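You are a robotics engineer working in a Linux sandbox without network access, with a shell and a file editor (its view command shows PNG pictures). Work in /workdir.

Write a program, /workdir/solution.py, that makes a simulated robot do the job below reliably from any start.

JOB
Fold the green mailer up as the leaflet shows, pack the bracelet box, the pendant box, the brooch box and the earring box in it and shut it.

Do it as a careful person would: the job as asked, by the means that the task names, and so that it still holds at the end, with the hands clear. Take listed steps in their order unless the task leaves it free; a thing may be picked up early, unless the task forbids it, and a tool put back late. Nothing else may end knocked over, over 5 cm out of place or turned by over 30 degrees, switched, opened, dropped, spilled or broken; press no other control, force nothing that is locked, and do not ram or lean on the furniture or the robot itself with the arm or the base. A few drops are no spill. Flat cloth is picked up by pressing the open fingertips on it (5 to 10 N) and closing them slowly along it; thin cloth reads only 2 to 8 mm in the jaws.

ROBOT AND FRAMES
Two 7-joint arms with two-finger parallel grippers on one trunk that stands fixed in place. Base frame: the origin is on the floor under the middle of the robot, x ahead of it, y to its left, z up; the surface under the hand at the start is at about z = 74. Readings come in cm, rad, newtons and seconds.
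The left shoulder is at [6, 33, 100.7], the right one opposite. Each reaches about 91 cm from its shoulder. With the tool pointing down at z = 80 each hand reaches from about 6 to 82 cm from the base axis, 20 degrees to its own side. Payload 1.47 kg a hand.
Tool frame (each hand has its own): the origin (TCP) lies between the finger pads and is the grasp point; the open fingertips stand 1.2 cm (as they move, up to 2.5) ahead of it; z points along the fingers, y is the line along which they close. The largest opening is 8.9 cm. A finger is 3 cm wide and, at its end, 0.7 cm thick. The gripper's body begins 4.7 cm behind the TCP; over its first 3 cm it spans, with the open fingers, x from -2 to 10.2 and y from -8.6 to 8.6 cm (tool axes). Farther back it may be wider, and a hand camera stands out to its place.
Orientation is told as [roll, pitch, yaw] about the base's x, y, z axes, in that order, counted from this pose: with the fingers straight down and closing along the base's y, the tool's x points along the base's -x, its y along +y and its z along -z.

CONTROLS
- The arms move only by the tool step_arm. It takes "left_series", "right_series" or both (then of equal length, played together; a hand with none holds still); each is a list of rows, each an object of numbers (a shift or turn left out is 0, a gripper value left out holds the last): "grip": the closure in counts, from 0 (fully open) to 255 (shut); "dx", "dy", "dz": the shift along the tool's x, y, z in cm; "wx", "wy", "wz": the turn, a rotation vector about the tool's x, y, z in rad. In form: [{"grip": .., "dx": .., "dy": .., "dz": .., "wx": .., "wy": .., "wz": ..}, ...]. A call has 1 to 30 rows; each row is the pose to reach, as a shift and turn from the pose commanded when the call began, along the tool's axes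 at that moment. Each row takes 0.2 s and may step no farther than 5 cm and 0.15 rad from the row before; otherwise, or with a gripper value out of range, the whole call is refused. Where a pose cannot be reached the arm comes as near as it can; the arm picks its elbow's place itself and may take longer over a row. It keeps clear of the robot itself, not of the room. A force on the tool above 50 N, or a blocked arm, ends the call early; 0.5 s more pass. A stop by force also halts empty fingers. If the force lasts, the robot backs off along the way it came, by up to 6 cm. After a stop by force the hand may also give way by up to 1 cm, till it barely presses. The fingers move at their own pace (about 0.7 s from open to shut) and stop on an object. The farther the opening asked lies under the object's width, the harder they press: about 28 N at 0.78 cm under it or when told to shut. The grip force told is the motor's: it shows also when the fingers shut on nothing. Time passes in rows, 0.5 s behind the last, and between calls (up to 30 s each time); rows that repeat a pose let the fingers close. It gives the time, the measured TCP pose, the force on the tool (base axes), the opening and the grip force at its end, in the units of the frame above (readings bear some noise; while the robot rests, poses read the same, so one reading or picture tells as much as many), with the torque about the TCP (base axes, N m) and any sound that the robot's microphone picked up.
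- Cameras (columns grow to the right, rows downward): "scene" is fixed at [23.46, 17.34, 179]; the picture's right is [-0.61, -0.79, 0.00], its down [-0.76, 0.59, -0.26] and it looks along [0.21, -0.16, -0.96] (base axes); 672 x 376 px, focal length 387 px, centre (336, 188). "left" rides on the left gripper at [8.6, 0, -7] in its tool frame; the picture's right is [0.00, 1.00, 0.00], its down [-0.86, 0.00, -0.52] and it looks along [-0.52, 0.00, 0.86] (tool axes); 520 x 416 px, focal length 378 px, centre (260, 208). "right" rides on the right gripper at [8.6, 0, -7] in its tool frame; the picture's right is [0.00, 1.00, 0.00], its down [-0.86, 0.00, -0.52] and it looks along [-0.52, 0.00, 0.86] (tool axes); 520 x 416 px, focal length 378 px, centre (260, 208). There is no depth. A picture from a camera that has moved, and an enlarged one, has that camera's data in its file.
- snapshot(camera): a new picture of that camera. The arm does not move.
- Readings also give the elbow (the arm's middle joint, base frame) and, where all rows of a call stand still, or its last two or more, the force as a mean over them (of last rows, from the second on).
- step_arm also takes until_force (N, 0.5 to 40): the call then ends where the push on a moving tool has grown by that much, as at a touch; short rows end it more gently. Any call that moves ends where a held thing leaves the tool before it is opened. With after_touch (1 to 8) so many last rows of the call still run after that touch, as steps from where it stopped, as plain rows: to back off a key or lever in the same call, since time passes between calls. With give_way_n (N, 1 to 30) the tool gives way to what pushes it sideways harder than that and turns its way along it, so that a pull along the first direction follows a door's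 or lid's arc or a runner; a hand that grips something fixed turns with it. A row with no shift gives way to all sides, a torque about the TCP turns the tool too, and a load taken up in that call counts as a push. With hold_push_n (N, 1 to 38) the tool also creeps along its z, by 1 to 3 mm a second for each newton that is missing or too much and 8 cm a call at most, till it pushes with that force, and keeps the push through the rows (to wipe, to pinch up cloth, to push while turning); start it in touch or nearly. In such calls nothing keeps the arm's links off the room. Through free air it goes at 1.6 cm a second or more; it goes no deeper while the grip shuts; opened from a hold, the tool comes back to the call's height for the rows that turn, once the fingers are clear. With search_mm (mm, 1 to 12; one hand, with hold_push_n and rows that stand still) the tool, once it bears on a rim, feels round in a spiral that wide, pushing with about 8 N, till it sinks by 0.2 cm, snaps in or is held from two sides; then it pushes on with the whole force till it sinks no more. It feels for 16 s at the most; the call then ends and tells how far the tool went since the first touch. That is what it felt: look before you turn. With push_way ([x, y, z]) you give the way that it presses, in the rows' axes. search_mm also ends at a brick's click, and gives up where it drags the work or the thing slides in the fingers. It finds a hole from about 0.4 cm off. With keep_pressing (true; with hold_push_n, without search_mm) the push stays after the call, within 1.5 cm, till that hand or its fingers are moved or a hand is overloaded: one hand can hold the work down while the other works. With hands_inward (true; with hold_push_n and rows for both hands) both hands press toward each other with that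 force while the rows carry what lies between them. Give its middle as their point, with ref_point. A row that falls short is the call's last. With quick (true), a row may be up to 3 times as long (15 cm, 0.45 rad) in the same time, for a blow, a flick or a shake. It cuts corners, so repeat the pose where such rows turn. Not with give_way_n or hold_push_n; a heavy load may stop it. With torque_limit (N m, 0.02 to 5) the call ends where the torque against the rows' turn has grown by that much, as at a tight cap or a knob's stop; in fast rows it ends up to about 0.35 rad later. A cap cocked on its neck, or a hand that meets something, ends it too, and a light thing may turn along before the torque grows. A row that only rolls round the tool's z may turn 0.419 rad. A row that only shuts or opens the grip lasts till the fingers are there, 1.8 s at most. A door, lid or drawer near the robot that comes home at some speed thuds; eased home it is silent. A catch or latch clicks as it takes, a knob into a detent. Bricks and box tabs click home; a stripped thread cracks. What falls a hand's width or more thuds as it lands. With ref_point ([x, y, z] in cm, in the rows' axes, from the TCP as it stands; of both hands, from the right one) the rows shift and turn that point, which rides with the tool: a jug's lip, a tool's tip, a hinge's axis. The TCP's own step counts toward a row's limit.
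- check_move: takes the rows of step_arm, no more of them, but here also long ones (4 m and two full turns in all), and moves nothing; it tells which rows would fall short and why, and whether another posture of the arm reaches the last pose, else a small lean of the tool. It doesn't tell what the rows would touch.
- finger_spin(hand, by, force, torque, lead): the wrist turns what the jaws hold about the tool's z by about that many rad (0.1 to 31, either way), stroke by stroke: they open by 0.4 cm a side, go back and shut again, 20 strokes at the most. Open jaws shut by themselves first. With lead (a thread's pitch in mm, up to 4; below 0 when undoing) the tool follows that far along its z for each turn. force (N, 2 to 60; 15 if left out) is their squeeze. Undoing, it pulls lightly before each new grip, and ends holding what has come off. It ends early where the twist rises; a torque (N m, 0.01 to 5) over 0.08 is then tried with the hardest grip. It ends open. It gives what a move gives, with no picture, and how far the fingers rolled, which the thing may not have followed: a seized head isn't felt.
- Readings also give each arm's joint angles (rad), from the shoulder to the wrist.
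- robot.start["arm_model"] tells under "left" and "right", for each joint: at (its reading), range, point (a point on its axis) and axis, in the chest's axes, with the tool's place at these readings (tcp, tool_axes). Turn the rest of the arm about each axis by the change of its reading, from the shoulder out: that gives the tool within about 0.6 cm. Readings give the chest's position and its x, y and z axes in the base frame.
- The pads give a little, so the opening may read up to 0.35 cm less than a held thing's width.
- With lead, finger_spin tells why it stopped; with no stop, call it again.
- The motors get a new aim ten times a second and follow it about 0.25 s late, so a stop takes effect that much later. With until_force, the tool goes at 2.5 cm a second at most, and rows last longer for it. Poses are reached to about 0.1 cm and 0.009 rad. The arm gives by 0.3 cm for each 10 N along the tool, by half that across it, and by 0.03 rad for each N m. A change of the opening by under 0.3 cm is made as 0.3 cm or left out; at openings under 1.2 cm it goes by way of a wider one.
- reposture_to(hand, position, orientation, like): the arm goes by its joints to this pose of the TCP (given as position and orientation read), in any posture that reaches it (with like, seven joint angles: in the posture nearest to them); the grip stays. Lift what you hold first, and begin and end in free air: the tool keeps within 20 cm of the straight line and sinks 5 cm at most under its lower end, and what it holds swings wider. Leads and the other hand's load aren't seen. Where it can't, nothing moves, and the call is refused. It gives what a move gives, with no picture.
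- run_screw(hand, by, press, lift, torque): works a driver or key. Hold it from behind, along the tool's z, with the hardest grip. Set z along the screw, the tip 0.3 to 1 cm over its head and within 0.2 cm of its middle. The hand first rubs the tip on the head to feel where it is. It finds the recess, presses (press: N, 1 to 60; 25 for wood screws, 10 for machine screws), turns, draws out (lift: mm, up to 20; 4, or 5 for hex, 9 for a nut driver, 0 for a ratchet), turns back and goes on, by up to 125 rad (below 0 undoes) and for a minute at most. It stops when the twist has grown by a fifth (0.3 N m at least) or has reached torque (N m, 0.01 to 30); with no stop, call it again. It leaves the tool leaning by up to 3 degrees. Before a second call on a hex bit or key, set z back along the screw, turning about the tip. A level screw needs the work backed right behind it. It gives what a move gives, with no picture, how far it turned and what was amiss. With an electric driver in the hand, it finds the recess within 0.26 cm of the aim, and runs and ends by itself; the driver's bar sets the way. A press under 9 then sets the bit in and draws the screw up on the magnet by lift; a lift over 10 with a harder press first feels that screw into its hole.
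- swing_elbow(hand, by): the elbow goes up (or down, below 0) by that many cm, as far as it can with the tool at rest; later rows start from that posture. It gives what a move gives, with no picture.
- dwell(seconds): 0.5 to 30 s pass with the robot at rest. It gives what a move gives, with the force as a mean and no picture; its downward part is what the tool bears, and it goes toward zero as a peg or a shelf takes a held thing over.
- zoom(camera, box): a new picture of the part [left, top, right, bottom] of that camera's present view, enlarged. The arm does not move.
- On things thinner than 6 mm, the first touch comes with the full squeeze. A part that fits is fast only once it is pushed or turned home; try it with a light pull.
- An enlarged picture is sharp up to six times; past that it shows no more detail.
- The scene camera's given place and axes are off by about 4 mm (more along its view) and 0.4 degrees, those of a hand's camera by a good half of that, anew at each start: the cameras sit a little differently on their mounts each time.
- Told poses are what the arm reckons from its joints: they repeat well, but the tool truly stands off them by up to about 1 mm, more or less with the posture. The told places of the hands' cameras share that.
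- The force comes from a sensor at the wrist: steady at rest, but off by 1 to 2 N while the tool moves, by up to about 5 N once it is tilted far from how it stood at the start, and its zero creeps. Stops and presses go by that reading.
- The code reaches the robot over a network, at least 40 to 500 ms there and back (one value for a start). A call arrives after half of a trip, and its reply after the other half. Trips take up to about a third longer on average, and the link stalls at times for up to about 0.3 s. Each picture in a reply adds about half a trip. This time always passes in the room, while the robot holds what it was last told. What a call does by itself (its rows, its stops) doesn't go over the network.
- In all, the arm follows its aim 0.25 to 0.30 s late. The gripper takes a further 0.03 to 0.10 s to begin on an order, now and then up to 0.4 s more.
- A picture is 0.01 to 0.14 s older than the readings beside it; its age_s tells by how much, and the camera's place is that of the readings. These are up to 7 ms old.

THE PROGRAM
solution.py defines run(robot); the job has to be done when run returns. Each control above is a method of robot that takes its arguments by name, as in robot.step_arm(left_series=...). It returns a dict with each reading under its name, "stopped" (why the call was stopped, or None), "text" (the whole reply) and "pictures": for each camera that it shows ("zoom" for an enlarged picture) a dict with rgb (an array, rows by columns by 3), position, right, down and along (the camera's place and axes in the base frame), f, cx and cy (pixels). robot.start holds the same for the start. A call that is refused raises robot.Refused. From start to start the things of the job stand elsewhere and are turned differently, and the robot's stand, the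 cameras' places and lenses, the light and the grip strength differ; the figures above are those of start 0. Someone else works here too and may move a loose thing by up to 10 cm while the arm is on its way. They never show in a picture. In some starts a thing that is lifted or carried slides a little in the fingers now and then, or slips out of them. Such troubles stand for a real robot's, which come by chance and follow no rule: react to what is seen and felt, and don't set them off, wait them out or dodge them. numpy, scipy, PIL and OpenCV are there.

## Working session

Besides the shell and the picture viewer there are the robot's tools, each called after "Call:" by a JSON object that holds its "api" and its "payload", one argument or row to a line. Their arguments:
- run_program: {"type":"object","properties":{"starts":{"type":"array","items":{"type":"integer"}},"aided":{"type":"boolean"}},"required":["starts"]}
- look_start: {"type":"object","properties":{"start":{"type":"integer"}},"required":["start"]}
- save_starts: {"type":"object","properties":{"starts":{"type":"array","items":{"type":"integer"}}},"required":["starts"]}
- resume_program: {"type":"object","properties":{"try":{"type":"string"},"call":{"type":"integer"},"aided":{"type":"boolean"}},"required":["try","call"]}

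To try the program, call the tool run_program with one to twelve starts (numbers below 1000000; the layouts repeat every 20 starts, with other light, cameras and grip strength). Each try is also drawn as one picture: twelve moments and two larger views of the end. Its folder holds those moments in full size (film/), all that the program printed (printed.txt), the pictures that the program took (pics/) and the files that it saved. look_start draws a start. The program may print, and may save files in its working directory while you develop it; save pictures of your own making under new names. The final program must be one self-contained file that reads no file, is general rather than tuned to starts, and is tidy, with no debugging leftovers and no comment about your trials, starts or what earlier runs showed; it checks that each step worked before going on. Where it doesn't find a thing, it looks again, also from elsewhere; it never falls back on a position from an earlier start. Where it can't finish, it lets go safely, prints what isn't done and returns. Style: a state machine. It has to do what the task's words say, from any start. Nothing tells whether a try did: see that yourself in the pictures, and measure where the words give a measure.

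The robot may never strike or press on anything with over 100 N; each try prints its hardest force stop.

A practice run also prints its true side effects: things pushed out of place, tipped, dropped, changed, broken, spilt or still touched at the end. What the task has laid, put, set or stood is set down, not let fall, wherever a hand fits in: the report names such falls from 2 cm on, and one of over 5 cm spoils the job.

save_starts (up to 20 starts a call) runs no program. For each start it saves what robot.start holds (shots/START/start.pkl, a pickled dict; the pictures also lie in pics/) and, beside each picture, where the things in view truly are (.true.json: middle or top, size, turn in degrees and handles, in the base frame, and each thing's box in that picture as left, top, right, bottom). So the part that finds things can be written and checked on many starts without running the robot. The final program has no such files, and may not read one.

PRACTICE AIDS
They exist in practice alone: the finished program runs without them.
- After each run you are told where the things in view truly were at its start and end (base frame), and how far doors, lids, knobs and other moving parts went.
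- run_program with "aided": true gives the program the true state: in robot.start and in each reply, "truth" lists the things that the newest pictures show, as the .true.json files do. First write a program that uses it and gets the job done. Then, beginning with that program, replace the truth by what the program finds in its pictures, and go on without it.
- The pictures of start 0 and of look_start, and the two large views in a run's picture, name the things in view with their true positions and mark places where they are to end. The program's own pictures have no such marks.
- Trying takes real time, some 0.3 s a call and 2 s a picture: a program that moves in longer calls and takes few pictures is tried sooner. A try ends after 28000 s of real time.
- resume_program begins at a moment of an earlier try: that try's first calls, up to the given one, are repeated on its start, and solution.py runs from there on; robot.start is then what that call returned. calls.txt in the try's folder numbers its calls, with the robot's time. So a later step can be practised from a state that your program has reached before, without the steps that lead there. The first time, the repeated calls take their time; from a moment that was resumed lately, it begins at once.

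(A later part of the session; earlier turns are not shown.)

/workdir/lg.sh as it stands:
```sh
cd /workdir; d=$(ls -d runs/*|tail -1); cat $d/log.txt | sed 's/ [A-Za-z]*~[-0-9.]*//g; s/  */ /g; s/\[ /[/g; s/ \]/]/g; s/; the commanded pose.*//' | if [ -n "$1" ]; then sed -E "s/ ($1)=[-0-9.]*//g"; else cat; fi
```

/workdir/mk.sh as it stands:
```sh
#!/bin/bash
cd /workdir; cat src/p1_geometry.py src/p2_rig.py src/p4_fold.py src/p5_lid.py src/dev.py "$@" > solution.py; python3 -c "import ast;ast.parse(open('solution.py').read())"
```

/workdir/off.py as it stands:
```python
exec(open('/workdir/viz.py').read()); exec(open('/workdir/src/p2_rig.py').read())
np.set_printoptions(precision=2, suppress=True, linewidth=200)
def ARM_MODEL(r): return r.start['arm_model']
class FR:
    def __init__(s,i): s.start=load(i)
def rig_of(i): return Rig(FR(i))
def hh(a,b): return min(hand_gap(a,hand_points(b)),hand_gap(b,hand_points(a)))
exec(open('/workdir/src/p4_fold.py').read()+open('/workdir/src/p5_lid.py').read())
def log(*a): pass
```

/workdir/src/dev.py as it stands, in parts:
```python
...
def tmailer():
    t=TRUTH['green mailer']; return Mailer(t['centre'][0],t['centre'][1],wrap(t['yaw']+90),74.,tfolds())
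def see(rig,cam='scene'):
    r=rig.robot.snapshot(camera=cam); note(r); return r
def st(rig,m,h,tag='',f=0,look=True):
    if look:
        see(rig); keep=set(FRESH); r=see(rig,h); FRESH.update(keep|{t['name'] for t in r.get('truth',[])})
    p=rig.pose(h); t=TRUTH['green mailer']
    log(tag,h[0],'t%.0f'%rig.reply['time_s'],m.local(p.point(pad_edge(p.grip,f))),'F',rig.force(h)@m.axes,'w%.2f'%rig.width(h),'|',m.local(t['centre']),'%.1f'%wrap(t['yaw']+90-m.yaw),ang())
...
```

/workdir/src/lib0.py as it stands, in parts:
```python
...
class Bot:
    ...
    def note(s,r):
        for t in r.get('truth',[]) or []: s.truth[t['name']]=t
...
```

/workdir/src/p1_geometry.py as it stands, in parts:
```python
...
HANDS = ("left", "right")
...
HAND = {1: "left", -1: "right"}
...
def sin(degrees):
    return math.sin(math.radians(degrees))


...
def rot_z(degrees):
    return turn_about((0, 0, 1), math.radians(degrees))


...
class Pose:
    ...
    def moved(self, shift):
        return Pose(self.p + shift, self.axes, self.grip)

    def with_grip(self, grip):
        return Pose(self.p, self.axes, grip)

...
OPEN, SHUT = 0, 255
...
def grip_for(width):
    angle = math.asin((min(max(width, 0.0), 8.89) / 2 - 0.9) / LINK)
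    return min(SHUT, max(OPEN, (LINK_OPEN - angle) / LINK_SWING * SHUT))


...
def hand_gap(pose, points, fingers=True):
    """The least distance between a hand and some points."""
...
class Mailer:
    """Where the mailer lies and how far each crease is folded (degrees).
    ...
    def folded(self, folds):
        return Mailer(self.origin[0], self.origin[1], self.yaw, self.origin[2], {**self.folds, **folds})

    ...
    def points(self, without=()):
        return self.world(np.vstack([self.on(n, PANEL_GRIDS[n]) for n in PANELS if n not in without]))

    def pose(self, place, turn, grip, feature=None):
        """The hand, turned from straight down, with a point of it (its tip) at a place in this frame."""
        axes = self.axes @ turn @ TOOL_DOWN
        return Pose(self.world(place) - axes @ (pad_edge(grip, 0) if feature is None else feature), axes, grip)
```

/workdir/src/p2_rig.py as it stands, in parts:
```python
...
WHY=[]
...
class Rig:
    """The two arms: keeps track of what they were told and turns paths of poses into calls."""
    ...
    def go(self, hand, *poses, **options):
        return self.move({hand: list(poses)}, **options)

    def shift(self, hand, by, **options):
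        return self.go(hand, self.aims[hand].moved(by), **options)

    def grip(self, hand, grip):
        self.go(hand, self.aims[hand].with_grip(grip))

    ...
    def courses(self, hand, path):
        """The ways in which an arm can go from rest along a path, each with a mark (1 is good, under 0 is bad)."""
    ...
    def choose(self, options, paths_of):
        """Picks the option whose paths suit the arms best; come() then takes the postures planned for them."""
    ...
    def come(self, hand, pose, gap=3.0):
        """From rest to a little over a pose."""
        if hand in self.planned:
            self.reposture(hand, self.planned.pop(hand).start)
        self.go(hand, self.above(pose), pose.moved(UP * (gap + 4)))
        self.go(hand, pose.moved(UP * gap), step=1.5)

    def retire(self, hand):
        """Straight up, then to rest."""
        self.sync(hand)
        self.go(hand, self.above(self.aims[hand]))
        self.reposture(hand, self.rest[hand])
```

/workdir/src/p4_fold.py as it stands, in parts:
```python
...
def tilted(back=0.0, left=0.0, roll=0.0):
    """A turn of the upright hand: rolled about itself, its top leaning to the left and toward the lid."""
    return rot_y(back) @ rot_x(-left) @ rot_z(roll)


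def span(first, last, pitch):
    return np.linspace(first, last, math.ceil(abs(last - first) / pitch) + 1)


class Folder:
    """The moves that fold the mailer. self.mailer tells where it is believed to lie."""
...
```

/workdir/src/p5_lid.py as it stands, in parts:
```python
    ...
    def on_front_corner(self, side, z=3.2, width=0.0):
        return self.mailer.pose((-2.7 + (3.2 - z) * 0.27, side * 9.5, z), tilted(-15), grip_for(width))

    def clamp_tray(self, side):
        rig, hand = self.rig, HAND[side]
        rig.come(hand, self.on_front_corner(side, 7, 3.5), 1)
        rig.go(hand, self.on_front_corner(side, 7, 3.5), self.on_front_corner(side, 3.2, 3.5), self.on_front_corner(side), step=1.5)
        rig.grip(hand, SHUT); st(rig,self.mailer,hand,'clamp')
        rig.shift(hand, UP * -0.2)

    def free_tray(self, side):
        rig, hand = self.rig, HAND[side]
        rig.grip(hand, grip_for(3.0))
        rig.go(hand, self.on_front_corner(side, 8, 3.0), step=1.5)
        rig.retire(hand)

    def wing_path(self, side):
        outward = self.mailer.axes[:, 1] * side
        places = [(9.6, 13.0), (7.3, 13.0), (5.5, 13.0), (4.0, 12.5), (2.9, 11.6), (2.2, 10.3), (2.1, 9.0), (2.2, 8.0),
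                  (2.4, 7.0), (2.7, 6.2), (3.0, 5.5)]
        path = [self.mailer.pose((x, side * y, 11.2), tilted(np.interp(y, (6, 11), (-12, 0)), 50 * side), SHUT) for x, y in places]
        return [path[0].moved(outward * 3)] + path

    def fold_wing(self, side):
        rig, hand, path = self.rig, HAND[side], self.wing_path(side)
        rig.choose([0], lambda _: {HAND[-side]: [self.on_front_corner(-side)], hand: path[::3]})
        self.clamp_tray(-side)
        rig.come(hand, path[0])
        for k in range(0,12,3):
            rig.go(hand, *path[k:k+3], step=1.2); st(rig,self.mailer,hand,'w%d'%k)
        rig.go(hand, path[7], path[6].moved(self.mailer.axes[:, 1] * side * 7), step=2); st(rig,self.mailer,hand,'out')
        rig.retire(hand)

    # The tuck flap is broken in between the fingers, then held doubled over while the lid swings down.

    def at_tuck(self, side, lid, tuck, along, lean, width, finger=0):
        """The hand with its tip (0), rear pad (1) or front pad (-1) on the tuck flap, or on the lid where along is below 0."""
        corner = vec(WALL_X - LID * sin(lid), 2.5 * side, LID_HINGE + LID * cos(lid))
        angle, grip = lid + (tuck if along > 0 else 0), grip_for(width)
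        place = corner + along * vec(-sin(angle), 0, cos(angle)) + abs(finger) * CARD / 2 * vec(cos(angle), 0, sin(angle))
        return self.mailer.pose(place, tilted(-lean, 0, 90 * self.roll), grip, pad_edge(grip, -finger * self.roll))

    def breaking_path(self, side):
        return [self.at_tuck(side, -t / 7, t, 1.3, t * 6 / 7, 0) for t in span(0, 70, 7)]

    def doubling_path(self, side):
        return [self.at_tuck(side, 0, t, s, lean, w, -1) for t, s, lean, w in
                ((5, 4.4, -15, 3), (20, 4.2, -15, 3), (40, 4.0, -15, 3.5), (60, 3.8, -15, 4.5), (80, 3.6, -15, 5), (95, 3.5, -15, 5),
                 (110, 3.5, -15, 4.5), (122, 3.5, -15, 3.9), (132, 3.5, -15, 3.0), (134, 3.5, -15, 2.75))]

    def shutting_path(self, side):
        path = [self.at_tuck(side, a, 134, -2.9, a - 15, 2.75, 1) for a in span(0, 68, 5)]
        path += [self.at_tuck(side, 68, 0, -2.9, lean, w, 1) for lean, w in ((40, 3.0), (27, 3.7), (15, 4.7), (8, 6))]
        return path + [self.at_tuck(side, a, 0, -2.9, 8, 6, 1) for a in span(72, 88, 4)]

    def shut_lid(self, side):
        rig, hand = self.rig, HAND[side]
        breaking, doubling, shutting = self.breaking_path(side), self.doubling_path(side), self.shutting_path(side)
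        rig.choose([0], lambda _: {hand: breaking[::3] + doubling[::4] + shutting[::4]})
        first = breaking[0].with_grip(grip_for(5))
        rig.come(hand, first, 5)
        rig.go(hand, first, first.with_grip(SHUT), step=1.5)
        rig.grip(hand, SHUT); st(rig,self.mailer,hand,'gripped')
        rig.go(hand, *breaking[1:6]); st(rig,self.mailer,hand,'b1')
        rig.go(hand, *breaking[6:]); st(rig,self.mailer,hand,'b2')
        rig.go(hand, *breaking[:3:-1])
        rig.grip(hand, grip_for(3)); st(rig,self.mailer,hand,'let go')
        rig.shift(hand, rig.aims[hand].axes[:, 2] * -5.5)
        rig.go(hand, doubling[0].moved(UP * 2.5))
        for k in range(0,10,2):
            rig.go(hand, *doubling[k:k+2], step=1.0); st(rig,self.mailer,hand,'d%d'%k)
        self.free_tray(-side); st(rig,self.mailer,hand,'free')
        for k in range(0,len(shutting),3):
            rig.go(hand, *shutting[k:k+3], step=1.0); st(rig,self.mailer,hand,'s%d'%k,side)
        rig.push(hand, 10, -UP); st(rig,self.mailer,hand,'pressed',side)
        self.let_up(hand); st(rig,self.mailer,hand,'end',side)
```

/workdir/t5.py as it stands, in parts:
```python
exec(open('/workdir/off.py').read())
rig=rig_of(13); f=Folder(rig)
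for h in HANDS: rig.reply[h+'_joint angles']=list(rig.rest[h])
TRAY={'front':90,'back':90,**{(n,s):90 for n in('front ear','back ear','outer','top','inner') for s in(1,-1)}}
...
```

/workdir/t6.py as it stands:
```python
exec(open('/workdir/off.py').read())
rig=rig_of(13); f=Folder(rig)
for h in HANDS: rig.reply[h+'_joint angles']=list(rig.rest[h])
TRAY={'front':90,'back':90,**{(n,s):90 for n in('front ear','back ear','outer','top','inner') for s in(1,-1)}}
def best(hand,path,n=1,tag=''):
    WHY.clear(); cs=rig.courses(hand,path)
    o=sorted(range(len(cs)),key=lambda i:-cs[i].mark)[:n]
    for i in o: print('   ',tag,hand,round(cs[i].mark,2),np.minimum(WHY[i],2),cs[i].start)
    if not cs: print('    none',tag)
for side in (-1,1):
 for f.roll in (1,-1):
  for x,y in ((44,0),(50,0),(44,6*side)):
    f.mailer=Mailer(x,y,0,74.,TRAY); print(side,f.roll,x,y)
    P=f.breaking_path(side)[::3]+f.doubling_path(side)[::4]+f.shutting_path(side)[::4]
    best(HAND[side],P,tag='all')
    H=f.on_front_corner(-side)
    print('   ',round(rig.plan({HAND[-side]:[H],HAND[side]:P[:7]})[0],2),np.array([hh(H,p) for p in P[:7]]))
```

```bash
cd /workdir && sed -i 's/LID \* sin(lid), 2.5 \* side/LID * sin(lid), 4.5 * side/; s/tilted(-lean, 0, 90 \* self.roll), grip, pad_edge(grip, -finger \* self.roll))/tilted(-lean, 0, 90 * side), grip, pad_edge(grip, -finger * side))/' src/p5_lid.py && sed -i 's/for f.roll in (1,-1)/for f.roll in (1,)/' t6.py && python3 t6.py && cat > src/e9.py <<'E'
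def run(robot):
    note(robot.start); rig=Rig(robot); f=Folder(rig); TRACE.append(f); see(rig); m=f.mailer=tmailer()
    try:
        f.fold_wing(1); f.free_tray(-1); see(rig); f.mailer=tmailer(); f.fold_wing(-1); st(rig,f.mailer,'left','end')
    except Trouble as t: log('TROUBLE',t)
E
./mk.sh src/e9.py
```

```text
-1 1 44 0
    all right 0.83 [2.  2.  2.  2.  1.2 0.9 2.  2.  1.3] [ 0.53  0.15  0.05  1.73 -0.01  1.26 -0.99]
    0.19 [4.   4.   2.93 0.29 4.   4.   4.  ]
-1 1 50 0
    all right 0.82 [2.  2.  2.  2.  1.2 0.9 2.  1.6 1.9] [-0.18  0.48  0.92  1.47 -0.39  1.38 -0.81]
    0.19 [4.   4.   2.93 0.29 4.   4.   4.  ]
-1 1 44 -6
    all right 0.76 [2.  2.  2.  2.  1.2 0.8 2.  1.8 0.8] [ 1.26  0.07 -0.81  1.86  0.05  1.23 -1.13]
    0.19 [4.   4.   2.93 0.29 4.   4.   4.  ]
1 1 44 0
    all left 0.83 [2.  2.  2.  2.  1.2 0.9 2.  2.  1.2] [ 0.53  0.15  0.05  1.74 -0.01  1.26 -0.99]
    0.2 [4.   4.   2.93 0.29 4.   4.   4.  ]
1 1 50 0
    all left 0.82 [2.  2.  2.  2.  1.2 0.9 2.  1.6 1.9] [-0.18  0.48  0.92  1.48 -0.39  1.38 -0.81]
    0.19 [4.   4.   2.93 0.29 4.   4.   4.  ]
1 1 44 6
    all left 0.76 [2.  1.7 2.  2.  1.2 0.8 2.  1.8 0.8] [ 1.26  0.07 -0.81  1.86  0.05  1.23 -1.13]
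    0.19 [4.   4.   2.93 0.29 4.   4.   4.  ]
```

Call:
{"api": "resume_program", "payload": {
  "try": "runs/054_start13",
  "call": 294,
  "aided": true
}}

```text
start 13: the program ran to its end; ended at 479 s after 64 calls; force stops 0; side effects: mailer left side is still touched; mailer left inner is still touched; picture: runs/055_start13/film.png
truly, at the start (base frame, cm): green mailer middle [43.3, -3.0, 74.1], turned -85.0 degrees; bracelet box middle [55.6, 29.5, 74.8], turned 41.0 degrees; green mailer inside top [43.7, -3.0, 74.3], turned -85.0 degrees; pendant box middle [77.2, -25.9, 74.8], turned 49.0 degrees; brooch box middle [50.8, -37.5, 74.8], turned -171.0 degrees; earring box middle [34.5, 28.8, 74.8], turned -2.0 degrees; green mailer left inner wall middle [41.5, 16.2, 74.1], turned to 0.0 degrees (shut 90.0, open 0.0); green mailer left wall top middle [41.8, 13.0, 74.1], turned to 0.0 degrees (shut 90.0, open 0.0); green mailer right wall top middle [44.8, -19.0, 74.1], turned to 0.0 degrees (shut 90.0, open 0.0); green mailer right outer wall middle [44.5, -15.7, 74.1], turned to -0.0 degrees (shut 90.0, open 0.0); green mailer right inner wall middle [45.1, -22.2, 74.1], turned to 0.0 degrees (shut 90.0, open 0.0); green mailer left back ear middle [50.6, 9.7, 74.1], turned to 0.0 degrees (shut 90.0, open 0.0); green mailer right front ear middle [36.0, -15.7, 74.1], turned to -0.0 degrees (shut 90.0, open 0.0); green mailer left outer wall middle [42.1, 9.7, 74.1], turned to -0.0 degrees (shut 90.0, open 0.0); green mailer right back ear middle [52.9, -14.1, 74.1], turned to 0.0 degrees (shut 90.0, open 0.0); green mailer left lid wing middle [59.3, 9.4, 74.1], turned to 0.0 degrees (shut 90.0, open 0.0)
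truly, at the end (base frame, cm): green mailer middle [44.3, -0.2, 74.2], turned -90.0 degrees; bracelet box middle [55.6, 29.5, 74.8], turned 41.0 degrees; green mailer inside top [44.7, -0.2, 74.3], turned -90.0 degrees; pendant box middle [77.2, -25.9, 74.8], turned 49.0 degrees; brooch box middle [50.8, -37.5, 74.8], turned -171.0 degrees; green mailer left front ear middle [41.1, 9.3, 77.0], turned to 89.5 degrees (shut 90.0, open 0.0); green mailer left wall top middle [44.2, 9.3, 80.1], turned to 87.5 degrees (shut 90.0, open 0.0); green mailer left inner wall middle [44.2, 9.0, 77.2], turned to 93.0 degrees (shut 90.0, open 0.0); green mailer left outer wall middle [44.2, 9.7, 77.1], turned to 89.7 degrees (shut 90.0, open 0.0); green mailer left lid wing middle [48.0, 9.1, 85.7], turned to 75.4 degrees (shut 90.0, open 0.0); green mailer front wall middle [38.6, -0.2, 77.1], turned to 90.2 degrees (shut 90.0, open 0.0); green mailer back wall middle [49.9, -0.2, 77.1], turned to 89.5 degrees (shut 90.0, open 0.0); green mailer lid middle [50.1, -0.2, 85.6], turned to -1.4 degrees (shut 90.0, open 0.0); green mailer right inner wall middle [44.3, -9.3, 77.1], turned to 88.1 degrees (shut 90.0, open 0.0); green mailer right wall top middle [44.3, -9.7, 80.1], turned to 91.2 degrees (shut 90.0, open 0.0); green mailer tuck flap middle [50.3, -0.2, 93.6], turned to 1.1 degrees (shut 90.0, open 0.0)
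truly, parts that move: green mailer left inner wall turns from 90 (shut) to 0 (open) degrees: 0 at the start, 0 to 109.1 on the way, 93 at the end; green mailer left wall top turns from 90 (shut) to 0 (open) degrees: 0 at the start, 0 to 98.1 on the way, 87.5 at the end; green mailer right wall top turns from 90 (shut) to 0 (open) degrees: 0 at the start, -0.1 to 98.6 on the way, 91.2 at the end; green mailer right outer wall turns from 90 (shut) to 0 (open) degrees: -0 at the start, -0 to 90.4 on the way, 89.5 at the end; green mailer right inner wall turns from 90 (shut) to 0 (open) degrees: 0 at the start, 0 to 108.9 on the way, 88.1 at the end; green mailer left back ear turns from 90 (shut) to 0 (open) degrees: 0 at the start, 0 to 91.3 on the way, 89.5 at the end; green mailer right front ear turns from 90 (shut) to 0 (open) degrees: -0 at the start, -0 to 91.4 on the way, 89.5 at the end; green mailer left outer wall turns from 90 (shut) to 0 (open) degrees: -0 at the start, -0 to 90.5 on the way, 89.7 at the end
```

```bash
cd /workdir && ./lg.sh '[LR][fb]e|[LR][oti]'
```

```text
 option 0 1.16
clamp r t417 [-2.74 -9.52 3.19] F [-1. 0.7 0.2] w0.96 | [0.1 0. 0.2] 0.0 fr=90.2 ba=90.7
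w0 l t426 [7.28 12.96 11.15] F [0.8 -0.1 1.] w0.00 | [0.2 0. 0.2] 0.0 fr=90.2 ba=90.6
w3 l t428 [2.9 11.68 11.18] F [2.7 0.9 0.5] w0.00 | [-0.1 0.1 0.3] 1.0 fr=90.2 ba=91.7 li=6.3 Lw=50.4
w6 l t430 [2.31 8.36 11.23] F [2.8 5.1 1.6] w0.00 | [0.2 0. 0.4] -1.0 fr=90.2 Lw=98.9
w9 l t431 [2.85 5.52 11.2] F [0.3 1.4 0.3] w0.00 | [0.3 -0.1 0.3] -1.0 fr=90.0 ba=90.0 li=-2.3 Lw=148.3
out l t434 [2.15 17.29 11.18] F [1.1 0.2 1.1] w0.00 | [0.1 0. 0.2] 0.0 fr=90.2 ba=89.4 Lw=75.5
 option 0 1.16
clamp l t457 [-2.87 9.55 3.1] F [0.2 0.7 -0.9] w0.96 | [0.1 0.1 0.2] 0.0 fr=90.2 ba=89.4 Lw=75.4
w0 r t466 [7.25 -13.07 11.19] F [-0.6 -0.5 0.3] w0.00 | [0.2 0. 0.2] 0.0 fr=90.2 ba=89.7 Lw=75.4 Rw=2.6
w3 r t468 [2.84 -11.69 11.12] F [1.3 -0.7 -0.2] w0.00 | [0. -0.1 0.3] -1.0 fr=90.2 ba=91.3 li=6.8 Lw=75.4 Rw=50.2
w6 r t470 [2.23 -8.36 11.18] F [0.5 -5.2 1.6] w0.00 | [0.2 0.1 0.4] 0.0 fr=90.2 li=6.3 Lw=75.4 Rw=101.1
w9 r t471 [2.85 -5.56 11.11] F [-2. -1.3 0.4] w0.00 | [0.3 0.2 0.3] 1.0 fr=90.0 ba=90.0 li=-2.1 Lw=75.4 Rw=148.4
out r t473 [2.11 -17.44 11.12] F [-0.9 -0.1 0.3] w0.00 | [0.2 0.1 0.2] 0.0 fr=90.2 ba=89.5 Lw=75.4 Rw=75.4
end l t479 [-2.79 9.5 3.05] F [1. 1.2 3.3] w0.96 | [0.2 0. 0.2] 0.0 fr=90.2 ba=89.5 Lw=75.4
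```

```bash
cd /workdir && tail -3 runs/055_start13/calls.txt | cut -c1-150; cat > src/e9.py <<'E'
def run(robot):
    note(robot.start); rig=Rig(robot); f=Folder(rig); TRACE.append(f); see(rig); m=f.mailer=tmailer()
    try:
        rig.aims['left'].grip=SHUT
        f.shut_lid(-1); st(rig,f.mailer,'left','end')
    except Trouble as t: log('TROUBLE',t)
E
./mk.sh src/e9.py
```

```text
356 478.7 s reposture_to
357 478.7 s snapshot
358 478.8 s snapshot
```

Call:
{"api": "resume_program", "payload": {
  "try": "runs/055_start13",
  "call": 356,
  "aided": true
}}

```text
start 13: the program ran to its end; ended at 479 s after 1 calls; force stops 0; side effects: mailer left side is still touched; mailer left inner is still touched; picture: runs/056_start13/film.png
truly, at the start (base frame, cm): green mailer middle [43.3, -3.0, 74.1], turned -85.0 degrees; bracelet box middle [55.6, 29.5, 74.8], turned 41.0 degrees; green mailer inside top [43.7, -3.0, 74.3], turned -85.0 degrees; pendant box middle [77.2, -25.9, 74.8], turned 49.0 degrees; brooch box middle [50.8, -37.5, 74.8], turned -171.0 degrees; earring box middle [34.5, 28.8, 74.8], turned -2.0 degrees; green mailer left inner wall middle [41.5, 16.2, 74.1], turned to 0.0 degrees (shut 90.0, open 0.0); green mailer left wall top middle [41.8, 13.0, 74.1], turned to 0.0 degrees (shut 90.0, open 0.0); green mailer right wall top middle [44.8, -19.0, 74.1], turned to 0.0 degrees (shut 90.0, open 0.0); green mailer right outer wall middle [44.5, -15.7, 74.1], turned to -0.0 degrees (shut 90.0, open 0.0); green mailer right inner wall middle [45.1, -22.2, 74.1], turned to 0.0 degrees (shut 90.0, open 0.0); green mailer left back ear middle [50.6, 9.7, 74.1], turned to 0.0 degrees (shut 90.0, open 0.0); green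 mailer right front ear middle [36.0, -15.7, 74.1], turned to -0.0 degrees (shut 90.0, open 0.0); green mailer left outer wall middle [42.1, 9.7, 74.1], turned to -0.0 degrees (shut 90.0, open 0.0); green mailer right back ear middle [52.9, -14.1, 74.1], turned to 0.0 degrees (shut 90.0, open 0.0); green mailer left lid wing middle [59.3, 9.4, 74.1], turned to 0.0 degrees (shut 90.0, open 0.0)
truly, at the end (base frame, cm): green mailer middle [44.3, -0.2, 74.2], turned -90.0 degrees; bracelet box middle [55.6, 29.5, 74.8], turned 41.0 degrees; green mailer inside top [44.7, -0.2, 74.3], turned -90.0 degrees; pendant box middle [77.2, -25.9, 74.8], turned 49.0 degrees; brooch box middle [50.8, -37.5, 74.8], turned -171.0 degrees; earring box middle [34.5, 28.8, 74.8], turned -2.0 degrees; green mailer left wall top middle [44.2, 9.3, 80.1], turned to 87.5 degrees (shut 90.0, open 0.0); green mailer left inner wall middle [44.2, 9.0, 77.2], turned to 93.0 degrees (shut 90.0, open 0.0); green mailer left outer wall middle [44.2, 9.7, 77.1], turned to 89.7 degrees (shut 90.0, open 0.0); green mailer left lid wing middle [48.0, 9.1, 85.7], turned to 75.4 degrees (shut 90.0, open 0.0); green mailer front wall middle [38.6, -0.2, 77.1], turned to 90.2 degrees (shut 90.0, open 0.0); green mailer back wall middle [49.9, -0.2, 77.1], turned to 89.5 degrees (shut 90.0, open 0.0); green mailer lid middle [50.1, -0.2, 85.5], turned to -1.4 degrees (shut 90.0, open 0.0); green mailer right inner wall middle [44.3, -9.3, 77.1], turned to 88.1 degrees (shut 90.0, open 0.0); green mailer right wall top middle [44.3, -9.7, 80.0], turned to 91.2 degrees (shut 90.0, open 0.0); green mailer tuck flap middle [50.4, -0.2, 93.6], turned to 1.1 degrees (shut 90.0, open 0.0)
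truly, parts that move: green mailer left inner wall turns from 90 (shut) to 0 (open) degrees: 0 at the start, 0 to 93 on the way, 93 at the end; green mailer left wall top turns from 90 (shut) to 0 (open) degrees: 0 at the start, 0 to 87.5 on the way, 87.5 at the end; green mailer right wall top turns from 90 (shut) to 0 (open) degrees: 0 at the start, 0 to 92.5 on the way, 91.2 at the end; green mailer right outer wall turns from 90 (shut) to 0 (open) degrees: -0 at the start, -0 to 90.4 on the way, 89.5 at the end; green mailer right inner wall turns from 90 (shut) to 0 (open) degrees: 0 at the start, 0 to 88.1 on the way, 88.1 at the end; green mailer left back ear turns from 90 (shut) to 0 (open) degrees: 0 at the start, 0 to 0 on the way, 0 at the end; green mailer right front ear turns from 90 (shut) to 0 (open) degrees: -0 at the start, -0 to -0 on the way, -0 at the end; green mailer left outer wall turns from 90 (shut) to 0 (open) degrees: -0 at the start, -0 to 90.4 on the way, 89.7 at the end
```

```bash
cd /workdir && ./lg.sh '[LR][fb]e|[LR][oti]|fr'
```

```text
 option 0 -0.34
TROUBLE the arms cannot reach the work
```

```bash
cd /workdir && python3 - <<'E'
s=open('src/p5_lid.py').read()
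s=s.replace("def at_tuck(self, side, lid, tuck, along, lean, width, finger=0):","def at_tuck(self, side, lid, tuck, along, lean, width, finger=0, outward=0):")
s=s.replace("tilted(-lean, 0, 90 * side), grip","tilted(-lean, outward * side, 90 * side), grip")
s=s.replace("[self.at_tuck(side, -t / 7, t, 1.3, t * 6 / 7, 0) for t in span(0, 70, 7)]","[self.at_tuck(side, -t * 2 / 7, t, 1.6, t * 5 / 7, 0, 0, 18) for t in span(0, 70, 7)]")
s=s.replace("rig.choose([0], lambda _: {hand: breaking[::3] + doubling[::4] + shutting[::4]})","rig.choose([0], lambda _: {hand: breaking[::3] + doubling[::4]})")
open('src/p5_lid.py','w').write(s)
E
python3 t6.py | head -9; ./mk.sh src/e9.py
```

```text
-1 1 44 0
    all right 0.59 [2.  2.  2.  2.  1.2 0.7 2.  1.9 0.6] [-0.1   0.03  0.57  1.94  0.31  1.05 -1.24]
    1.16 [4.   4.   4.   3.53 4.   4.   4.  ]
-1 1 50 0
    all right 0.54 [2.  2.  2.  2.  1.2 0.8 2.  2.  0.6] [ 0.4   0.21  0.01  1.71  0.32  1.11 -1.29]
    0.88 [4.   4.   4.   3.53 4.   4.   4.  ]
-1 1 44 -6
    all right 0.73 [1.9 2.  2.  2.  1.2 0.8 2.  2.  1.7] [ 0.92 -0.06 -0.57  2.02  0.3   1.08 -1.35]
    1.17 [4.   4.   4.   3.53 4.   4.   4.  ]
```

Call:
{"api": "resume_program", "payload": {
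  "try": "runs/055_start13",
  "call": 356,
  "aided": true
}}

```text
start 13: the program ran to its end; ended at 524 s after 63 calls; force stops 1, the hardest at 65 N; side effects: mailer lid is still touched; mailer flap is still touched; picture: runs/057_start13/film.png
truly, at the start (base frame, cm): green mailer middle [43.3, -3.0, 74.1], turned -85.0 degrees; bracelet box middle [55.6, 29.5, 74.8], turned 41.0 degrees; green mailer inside top [43.7, -3.0, 74.3], turned -85.0 degrees; pendant box middle [77.2, -25.9, 74.8], turned 49.0 degrees; brooch box middle [50.8, -37.5, 74.8], turned -171.0 degrees; earring box middle [34.5, 28.8, 74.8], turned -2.0 degrees; green mailer left inner wall middle [41.5, 16.2, 74.1], turned to 0.0 degrees (shut 90.0, open 0.0); green mailer left wall top middle [41.8, 13.0, 74.1], turned to 0.0 degrees (shut 90.0, open 0.0); green mailer right wall top middle [44.8, -19.0, 74.1], turned to 0.0 degrees (shut 90.0, open 0.0); green mailer right outer wall middle [44.5, -15.7, 74.1], turned to -0.0 degrees (shut 90.0, open 0.0); green mailer right inner wall middle [45.1, -22.2, 74.1], turned to 0.0 degrees (shut 90.0, open 0.0); green mailer left back ear middle [50.6, 9.7, 74.1], turned to 0.0 degrees (shut 90.0, open 0.0); green mailer right front ear middle [36.0, -15.7, 74.1], turned to -0.0 degrees (shut 90.0, open 0.0); green mailer left outer wall middle [42.1, 9.7, 74.1], turned to -0.0 degrees (shut 90.0, open 0.0); green mailer right back ear middle [52.9, -14.1, 74.1], turned to 0.0 degrees (shut 90.0, open 0.0); green mailer left lid wing middle [59.3, 9.4, 74.1], turned to 0.0 degrees (shut 90.0, open 0.0)
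truly, at the end (base frame, cm): green mailer middle [38.5, 0.2, 74.2], turned -90.0 degrees; bracelet box middle [55.6, 29.5, 74.8], turned 41.0 degrees; pendant box middle [77.2, -25.9, 74.8], turned 49.0 degrees; brooch box middle [50.8, -37.5, 74.8], turned -171.0 degrees; earring box middle [34.5, 28.8, 74.8], turned -2.0 degrees; green mailer right lid wing middle [39.8, -9.5, 84.2], turned to 63.4 degrees (shut 90.0, open 0.0); green mailer lid middle [41.6, 0.2, 85.0], turned to 24.8 degrees (shut 90.0, open 0.0); green mailer tuck flap middle [37.8, 0.2, 87.7], turned to 121.0 degrees (shut 90.0, open 0.0); green mailer right inner wall middle [38.5, -9.0, 77.1], turned to 84.8 degrees (shut 90.0, open 0.0); green mailer right front ear middle [35.4, -9.3, 77.0], turned to 89.5 degrees (shut 90.0, open 0.0); green mailer back wall middle [44.1, 0.2, 77.1], turned to 91.3 degrees (shut 90.0, open 0.0); green mailer front wall middle [32.9, 0.2, 77.1], turned to 90.2 degrees (shut 90.0, open 0.0); green mailer left lid wing middle [39.8, 9.7, 84.2], turned to 67.0 degrees (shut 90.0, open 0.0); green mailer left wall top middle [38.5, 9.7, 80.0], turned to 95.0 degrees (shut 90.0, open 0.0); green mailer left inner wall middle [38.5, 9.3, 77.1], turned to 84.9 degrees (shut 90.0, open 0.0); green mailer left outer wall middle [38.5, 10.0, 77.1], turned to 89.6 degrees (shut 90.0, open 0.0)
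truly, parts that move: green mailer left inner wall turns from 90 (shut) to 0 (open) degrees: 0 at the start, 0 to 93 on the way, 84.9 at the end; green mailer left wall top turns from 90 (shut) to 0 (open) degrees: 0 at the start, 0 to 96 on the way, 95 at the end; green mailer right wall top turns from 90 (shut) to 0 (open) degrees: 0 at the start, 0 to 96.1 on the way, 95.2 at the end; green mailer right outer wall turns from 90 (shut) to 0 (open) degrees: -0 at the start, -0 to 89.5 on the way, 89.5 at the end; green mailer right inner wall turns from 90 (shut) to 0 (open) degrees: 0 at the start, 0 to 88.1 on the way, 84.8 at the end; green mailer left back ear turns from 90 (shut) to 0 (open) degrees: 0 at the start, 0 to 89.5 on the way, 89.5 at the end; green mailer right front ear turns from 90 (shut) to 0 (open) degrees: -0 at the start, -0 to 89.5 on the way, 89.5 at the end; green mailer left outer wall turns from 90 (shut) to 0 (open) degrees: -0 at the start, -0 to 89.7 on the way, 89.6 at the end
```

```bash
cd /workdir && ./lg.sh '[LR][fb]e|[LR][oti]|fr'
```

```text
 option 0 1.09
gripped r t487 [5.67 -4.58 18.62] F [-0.5 0.3 0.3] w0.29 | [-0.1 0. 0.2] 0.0 ba=89.5 Lw=75.4 Rw=75.4
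b1 r t488 [6.84 -4.5 18.37] F [-3.3 0.9 2.5] w0.32 | [0.1 0.1 0.2] 0.0 ba=87.4 li=-5.2 tu=32.0 Lw=75.4 Rw=75.4
b2 r t490 [8.17 -4.41 17.6] F [-3.6 1.1 4.5] w0.32 | [0.1 0.1 0.2] 1.0 ba=85.5 li=-11.8 tu=65.9 Lw=75.4 Rw=75.4
let go r t493 [6.61 -4.57 18.37] F [-1.3 0.4 0.2] w2.69 | [-0.1 0.1 0.2] 0.0 ba=88.8 tu=26.3 Lw=75.4 Rw=75.4
d0 r t498 [5.87 -4.59 20.6] F [-1.3 0.2 0.2] w2.69 | [0. 0.1 0.2] 0.0 ba=89.2 tu=25.9 Lw=75.3 Rw=75.3
d2 r t499 [4.66 -4.56 18.43] F [-0.6 0.5 1.3] w4.19 | [-0.1 0.1 0.2] 0.0 ba=90.9 li=7.2 tu=34.3 Lw=75.3 Rw=75.3
d4 r t501 [4.58 -4.52 16.44] F [-0.5 0.5 4.4] w4.74 | [-0.1 0.1 0.2] 0.0 ba=91.3 li=14.9 tu=35.8 Lw=75.3 Rw=75.3
d6 r t502 [4.46 -4.6 14.84] F [-0.1 0.2 3.4] w3.52 | [-0.1 0.1 0.2] 0.0 ba=91.3 li=18.7 tu=31.7 Rw=75.3
d8 r t503 [4.41 -4.56 15.06] F [-3.7 -3.3 14.8] w2.62 | [-0.1 0.1 0.2] 0.0 ba=91.3 li=16.8 tu=31.7 Rw=75.3
free r t511 [4.37 -4.57 15.03] F [-3.8 -3.1 14.8] w2.62 | [-0.1 0.1 0.2] 0.0 ba=91.2 li=17.3 tu=31.7 Lw=75.3 Rw=75.3
s0 r t512 [1.95 -4.53 15.04] F [-2.5 -1.5 15.8] w2.59 | [-0.1 0.1 0.1] 0.0 ba=91.2 li=25.0 tu=31.7 Lw=75.7 Rw=75.3
s3 r t514 [-0.41 -4.52 13.59] F [-5. -1.3 11.3] w2.91 | [-0.1 0.1 0.2] 0.0 ba=91.1 li=26.6 tu=53.6 Lw=76.5 Rw=74.8
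s6 r t516 [-1.47 -4.4 12.41] F [4.6 -2.3 20.] w3.39 | [-0.1 0.2 0.7] 0.0 ba=91.3 li=27.5 tu=84.5 Lw=74.8 Rw=72.5
s9 r t517 [-2.38 -4.23 10.54] F [6.7 -2.2 29.1] w3.68 | [-3.1 0.3 0.2] 0.0 ba=91.3 li=27.6 tu=114.6 Lw=73.0 Rw=70.6
s12 r t518 [-4.04 -4.25 7.59] F [4.5 -3.9 37.4] w6.43 | [-5.2 0.2 0.2] 0.0 ba=91.3 li=27.5 tu=143.3 Lw=71.0 Rw=68.3
 STOP step_arm stopped in row 6 (right hand): the held thing left the tool
s15 r t522 [-6.1 -4.46 8.39] F [-1. 0.5 2.3] w4.35 | [-6. 0.2 0.2] 0.0 ba=91.3 li=25.3 tu=139.9 Lw=69.5 Rw=65.9
s18 r t523 [-7.61 -4.3 8.47] F [-5.2 -4.4 27.4] w5.73 | [-5.8 0.3 0.2] 0.0 ba=91.2 li=26.7 tu=123.6 Lw=68.5 Rw=65.0
 STOP step_arm stopped in row 3 (right hand): the force on the tool passed its limit at 65 N (the readings are from after the
TROUBLE stopped in row 3 (right hand): the force on the tool passed its limit at 65 N (the readings are from after the stop)
```

```bash
cd /workdir && ls runs/057_start13/pics | tr '\n' ' '; cat mont.py
```

```text
406_scene.json 406_scene.png 412_scene.json 412_scene.png 413_right.json 413_right.png 415_scene.json 415_scene.png 416_right.json 416_right.png 418_scene.json 418_scene.png 419_right.json 419_right.png 422_scene.json 422_scene.png 423_right.json 423_right.png 427_scene.json 427_scene.png 428_right.json 428_right.png 430_scene.json 430_scene.png 431_right.json 431_right.png 433_scene.json 433_scene.png 434_right.json 434_right.png 436_scene.json 436_scene.png 437_right.json 437_right.png 439_scene.json 439_scene.png 440_right.json 440_right.png 445_scene.json 445_scene.png 446_right.json 446_right.png 448_scene.json 448_scene.png 449_right.json 449_right.png 451_scene.json 451_scene.png 452_right.json 452_right.png 454_scene.json 454_scene.png 455_right.json 455_right.png 457_scene.json 457_scene.png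 458_right.json 458_right.png 460_scene.json 460_scene.png 461_right.json 461_right.png 463_scene.json 463_scene.png 464_right.json 464_right.png 466_scene.json 466_scene.png 467_right.json 467_right.png import sys
from PIL import Image, ImageDraw
def mont(out, files, cols=2, scale=1.0):
    ims=[Image.open(f).convert('RGB') for f in files]
    w=max(i.width for i in ims); h=max(i.height for i in ims)
    w=int(w*scale);h=int(h*scale)
    rows=(len(ims)+cols-1)//cols
    W=Image.new('RGB',(w*cols,h*rows))
    for k,(i,f) in enumerate(zip(ims,files)):
        i=i.resize((int(i.width*scale),int(i.height*scale)),Image.LANCZOS)
        ImageDraw.Draw(i).text((3,3),f.split('/')[-1][:-4],fill=(255,0,0))
        W.paste(i,((k%cols)*w,(k//cols)*h))
    W.save(out)
if __name__=='__main__':
    mont(sys.argv[1],sys.argv[4:],int(sys.argv[2]),float(sys.argv[3]))
```

View /workdir/runs/057_start13/film.png

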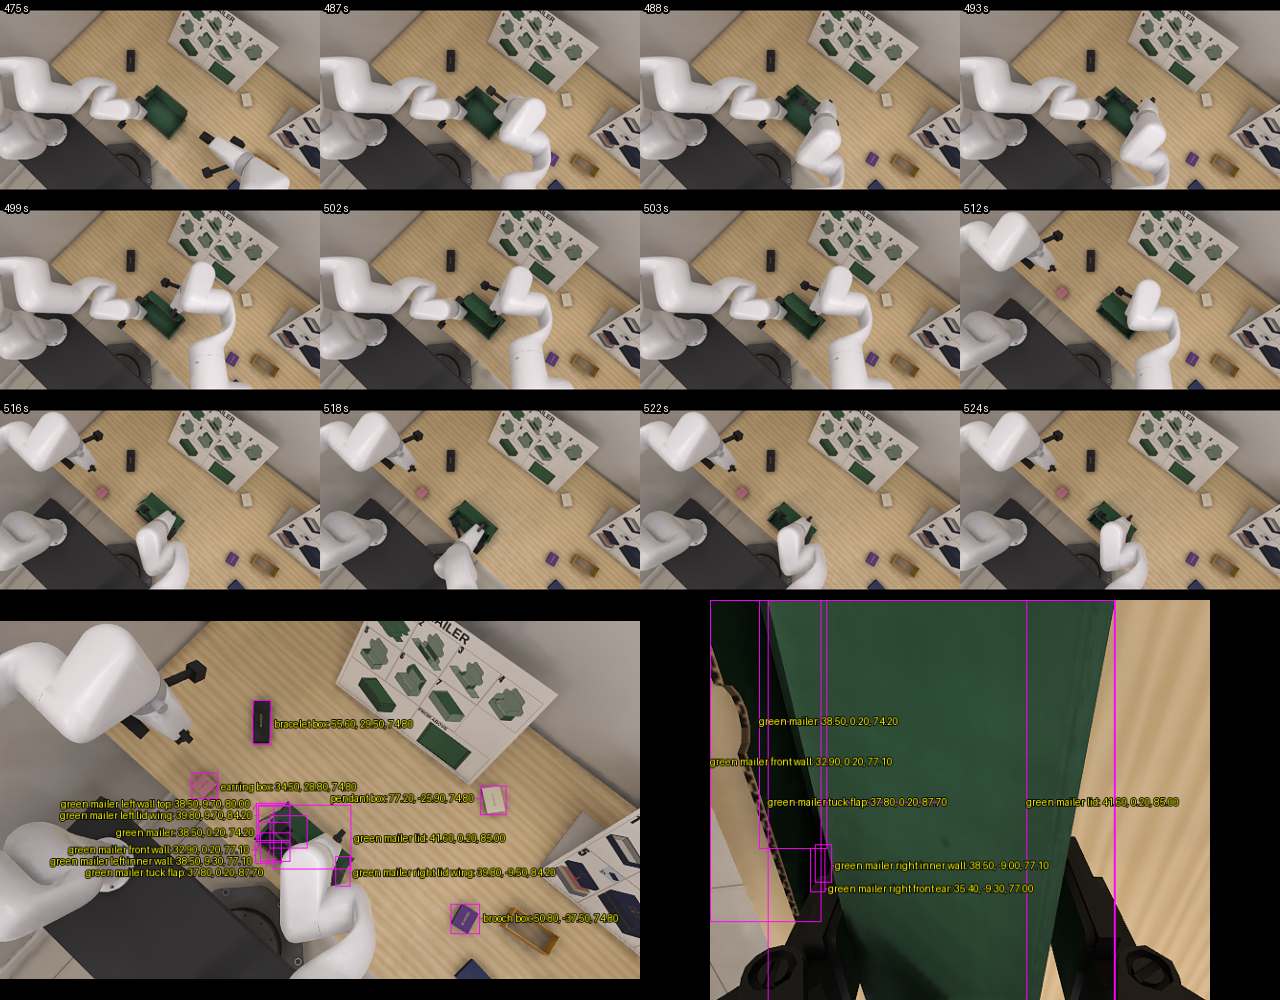

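```bash
cd /workdir && p=runs/057_start13/pics; python3 mont.py v/a.png 4 0.7 $p/413_right.png $p/423_right.png $p/428_right.png $p/431_right.png $p/434_right.png $p/437_right.png $p/440_right.png $p/449_right.png
```

```text
(no output)
```

View /workdir/v/a.png

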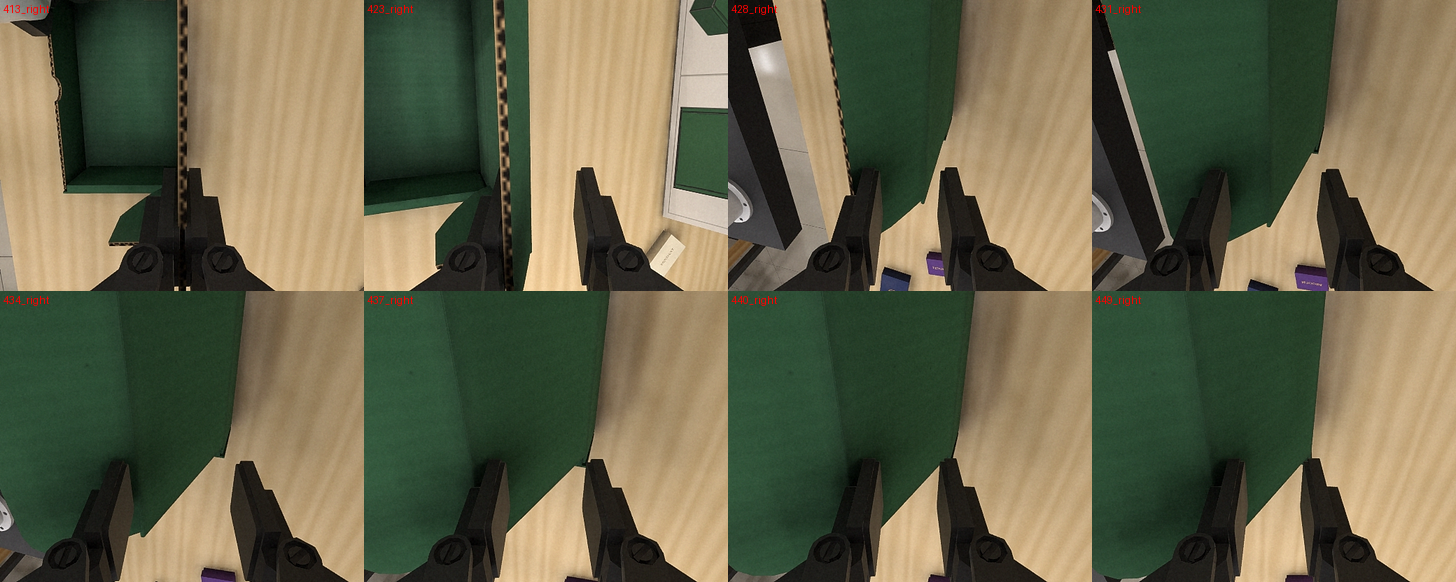

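```bash
cd /workdir
python3 - <<'E'
s=open('src/p5_lid.py').read()
a=s.index("    def wing_path"); b=s.index("    def fold_wing")
s=s[:a]+'''    def wing_path(self, side):
        outward = self.mailer.axes[:, 1] * side
        places = [(9.6, 12.6), (7.3, 12.6), (5.5, 12.6), (4.0, 12.2), (2.9, 11.4), (2.2, 10.3), (2.1, 9.0), (2.2, 7.8),
                  (2.5, 6.6), (3.0, 5.4), (3.8, 4.6), (4.6, 4.6)]
        path = [self.mailer.pose((x, side * y, 12.0), rot_z(side * np.interp(y, (6, 11), (20, 0))) @ tilted(0, 70 * side), SHUT)
                for x, y in places]
        return [path[0].moved(outward * 3)] + path

'''+s[b:]
a=s.index("    def fold_wing"); b=s.index("    # The tuck flap is")
s=s[:a]+'''    def fold_wing(self, side):
        rig, hand, path = self.rig, HAND[side], self.wing_path(side)
        for k in ((0,4),(4,7),(7,11),(11,12),(12,13)):
            rig.go(hand, *path[k[0]:k[1]], step=1.2); st(rig,self.mailer,hand,'w%d'%k[1])
        rig.go(hand, path[9], path[7], path[6].moved(self.mailer.axes[:, 1] * side * 7), step=2); st(rig,self.mailer,hand,'out')

'''+s[b:]
s=s.replace("def at_tuck(self, side, lid, tuck, along, lean, width, finger=0, outward=0):","def at_tuck(self, side, lid, tuck, along, lean, width, finger=0, outward=0, y=4.5):")
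s=s.replace("LID * sin(lid), 4.5 * side","LID * sin(lid), y * side")
s=s.replace("[self.at_tuck(side, -t * 2 / 7, t, 1.6, t * 5 / 7, 0, 0, 18) for t in span(0, 70, 7)]","[self.at_tuck(side, -t / 8, t, 2.6, t * 7 / 8, 0, 0, 65, 5.2) for t in span(0, 118, 7)]")
a=s.index("    def shut_lid"); b=s.index("        rig.go(hand, doubling[0].moved")
s=s[:a]+'''    def break_tuck(self, side):
        rig, hand, path = self.rig, HAND[side], self.breaking_path(side)
        first = path[0].with_grip(grip_for(5))
        rig.come(hand, first.moved(first.axes[:, 2] * -6), 1)
        rig.go(hand, first, first.with_grip(SHUT), step=1.5)
        rig.grip(hand, SHUT); st(rig,self.mailer,hand,'gripped')
        rig.go(hand, *path[1:10]); st(rig,self.mailer,hand,'b1')
        rig.go(hand, *path[10:]); st(rig,self.mailer,hand,'b2')
        rig.go(hand, *path[:8:-1])
        rig.grip(hand, grip_for(3)); st(rig,self.mailer,hand,'let go')
        rig.shift(hand, rig.aims[hand].axes[:, 2] * -11); st(rig,self.mailer,hand,'away')

    def fold_lid_flaps(self, side):
        rig, first, second = self.rig, HAND[side], HAND[-side]
        rig.choose([0], lambda _: {second: [self.on_front_corner(-side)], first: self.breaking_path(side)[::4] + self.wing_path(side)[::4]})
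        self.clamp_tray(-side)
        self.break_tuck(side)
        self.fold_wing(side)
        rig.retire(first)
        self.free_tray(-side)
        rig.choose([0], lambda _: {first: [self.on_front_corner(side)], second: self.wing_path(-side)[::3] + self.doubling_path(-side)[::3]})
        self.clamp_tray(side)
        rig.come(second, self.wing_path(-side)[0])
        self.fold_wing(-side)
        rig.retire(second)

    def shut_lid(self, side):
        rig, hand = self.rig, HAND[side]
        doubling, shutting = self.doubling_path(side), self.shutting_path(side)
        rig.choose([0], lambda _: {hand: doubling[::3]})
        rig.come(hand, doubling[0])
'''+s[b:]
s=s.replace("((5, 4.4, -15, 3), (20, 4.2, -15, 3), (40, 4.0, -15, 3.5), (60, 3.8, -15, 4.5), (80, 3.6, -15, 5), (95, 3.5, -15, 5),","((45, 4.3, -15, 5.5), (55, 4.2, -15, 5.5), (65, 4.1, -15, 5.5), (75, 4.0, -15, 5.5), (85, 3.9, -15, 5.5), (97, 3.7, -15, 5.2),")
open('src/p5_lid.py','w').write(s)
E
cat > t6.py <<'E'
exec(open('/workdir/off.py').read())
rig=rig_of(13); f=Folder(rig)
for h in HANDS: rig.reply[h+'_joint angles']=list(rig.rest[h])
TRAY={'front':90,'back':90,**{(n,s):90 for n in('front ear','back ear','outer','top','inner') for s in(1,-1)}}
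def best(hand,path,n=1,tag=''):
    WHY.clear(); cs=rig.courses(hand,path)
    o=sorted(range(len(cs)),key=lambda i:-cs[i].mark)[:n]
    for i in o: print('   ',tag,hand,round(cs[i].mark,2),np.minimum(WHY[i],2),cs[i].start)
    if not cs: print('    none',tag)
for x,y in ((44,0),(50,0),(44,-6)):
    f.mailer=Mailer(x,y,0,74.,TRAY); print(x,y)
    best('right',f.breaking_path(-1)[::4]+f.wing_path(-1)[::4])
    best('left',f.wing_path(1)[::4])
    best('left',f.doubling_path(1)[::3]+f.shutting_path(1)[::4])
m=f.mailer=Mailer(44,0,0,74.,TRAY)
print([round(hand_gap(p,m.folded({'lid':-t/8,'tuck':t}).points(without=['tuck'])),2) for p,t in zip(f.breaking_path(-1),span(0,118,7))])
print([round(hand_gap(p,m.folded({'lid':-4,'tuck':62}).points(without=[('wing',-1)])),2) for p in f.wing_path(-1)])
print([round(hh(p,f.on_front_corner(1)),1) for p in f.wing_path(-1)+f.breaking_path(-1)])
E
python3 t6.py
```

```text
44 0
     right -2.25 [ 0.  -2.2  2.   0.8  1.2  0.9  1.8 -1.8  2. ] [-1.29  0.12  1.46  2.22  1.21  1.11 -2.11]
     left 0.41 [2.  0.5 2.  2.  1.2 1.2 2.  1.1 2. ] [-0.26  0.18  0.11  2.05  1.19  1.46  2.48]
     left 0.96 [2.  2.  2.  2.  1.2 1.  2.  2.  1.6] [ 0.25  0.38  0.33  1.42  0.02  1.58 -0.99]
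50 0
     right -1.91 [ 0.  -1.9  2.   0.8  1.2  0.7  2.   0.4  2. ] [-0.53  0.25  0.71  2.    1.14  1.11 -2.06]
     left 0.4 [2.  0.5 2.  2.  1.2 1.3 2.  1.5 2. ] [-0.28  0.36  0.17  1.82  1.16  1.44  2.55]
     left 0.94 [2.  2.  2.  2.  1.2 1.  2.  2.  1.8] [ 0.1   0.68  0.65  1.05 -0.23  1.73 -0.91]
44 -6
     right -2.39 [ 0.  -2.4  2.   0.8  1.2 -0.9  2.   1.2  2. ] [ 0.18  0.01 -0.2   2.21  1.2   1.33 -2.18]
     left 0.96 [2.  2.  2.  2.  1.2 1.2 2.  1.2 2. ] [-0.13  0.16  0.13  2.08  1.27  1.35  2.51]
     left 0.95 [2.  2.  2.  2.  1.2 1.2 2.  2.  1.1] [ 0.37  0.51  0.34  1.23 -0.    1.63 -0.89]
[np.float64(1.18), np.float64(1.18), np.float64(1.18), np.float64(1.18), np.float64(1.18), np.float64(1.18), np.float64(1.18), np.float64(1.18), np.float64(1.18), np.float64(1.18), np.float64(1.18), np.float64(1.18), np.float64(1.18), np.float64(1.18), np.float64(1.18), np.float64(1.18), np.float64(1.04), np.float64(0.7)]
[4.0, 4.0, np.float64(3.57), np.float64(3.57), np.float64(3.21), np.float64(2.86), np.float64(2.67), np.float64(2.4), np.float64(2.35), np.float64(2.1), np.float64(1.58), np.float64(0.54), np.float64(-0.0)]
[4.0, 4.0, 4.0, 4.0, 4.0, 4.0, 4.0, 4.0, 4.0, 4.0, 4.0, 4.0, 4.0, 4.0, 4.0, 4.0, 4.0, 4.0, 4.0, 4.0, 4.0, 4.0, 4.0, 4.0, 4.0, 4.0, 4.0, 4.0, 4.0, 4.0, 4.0]
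```

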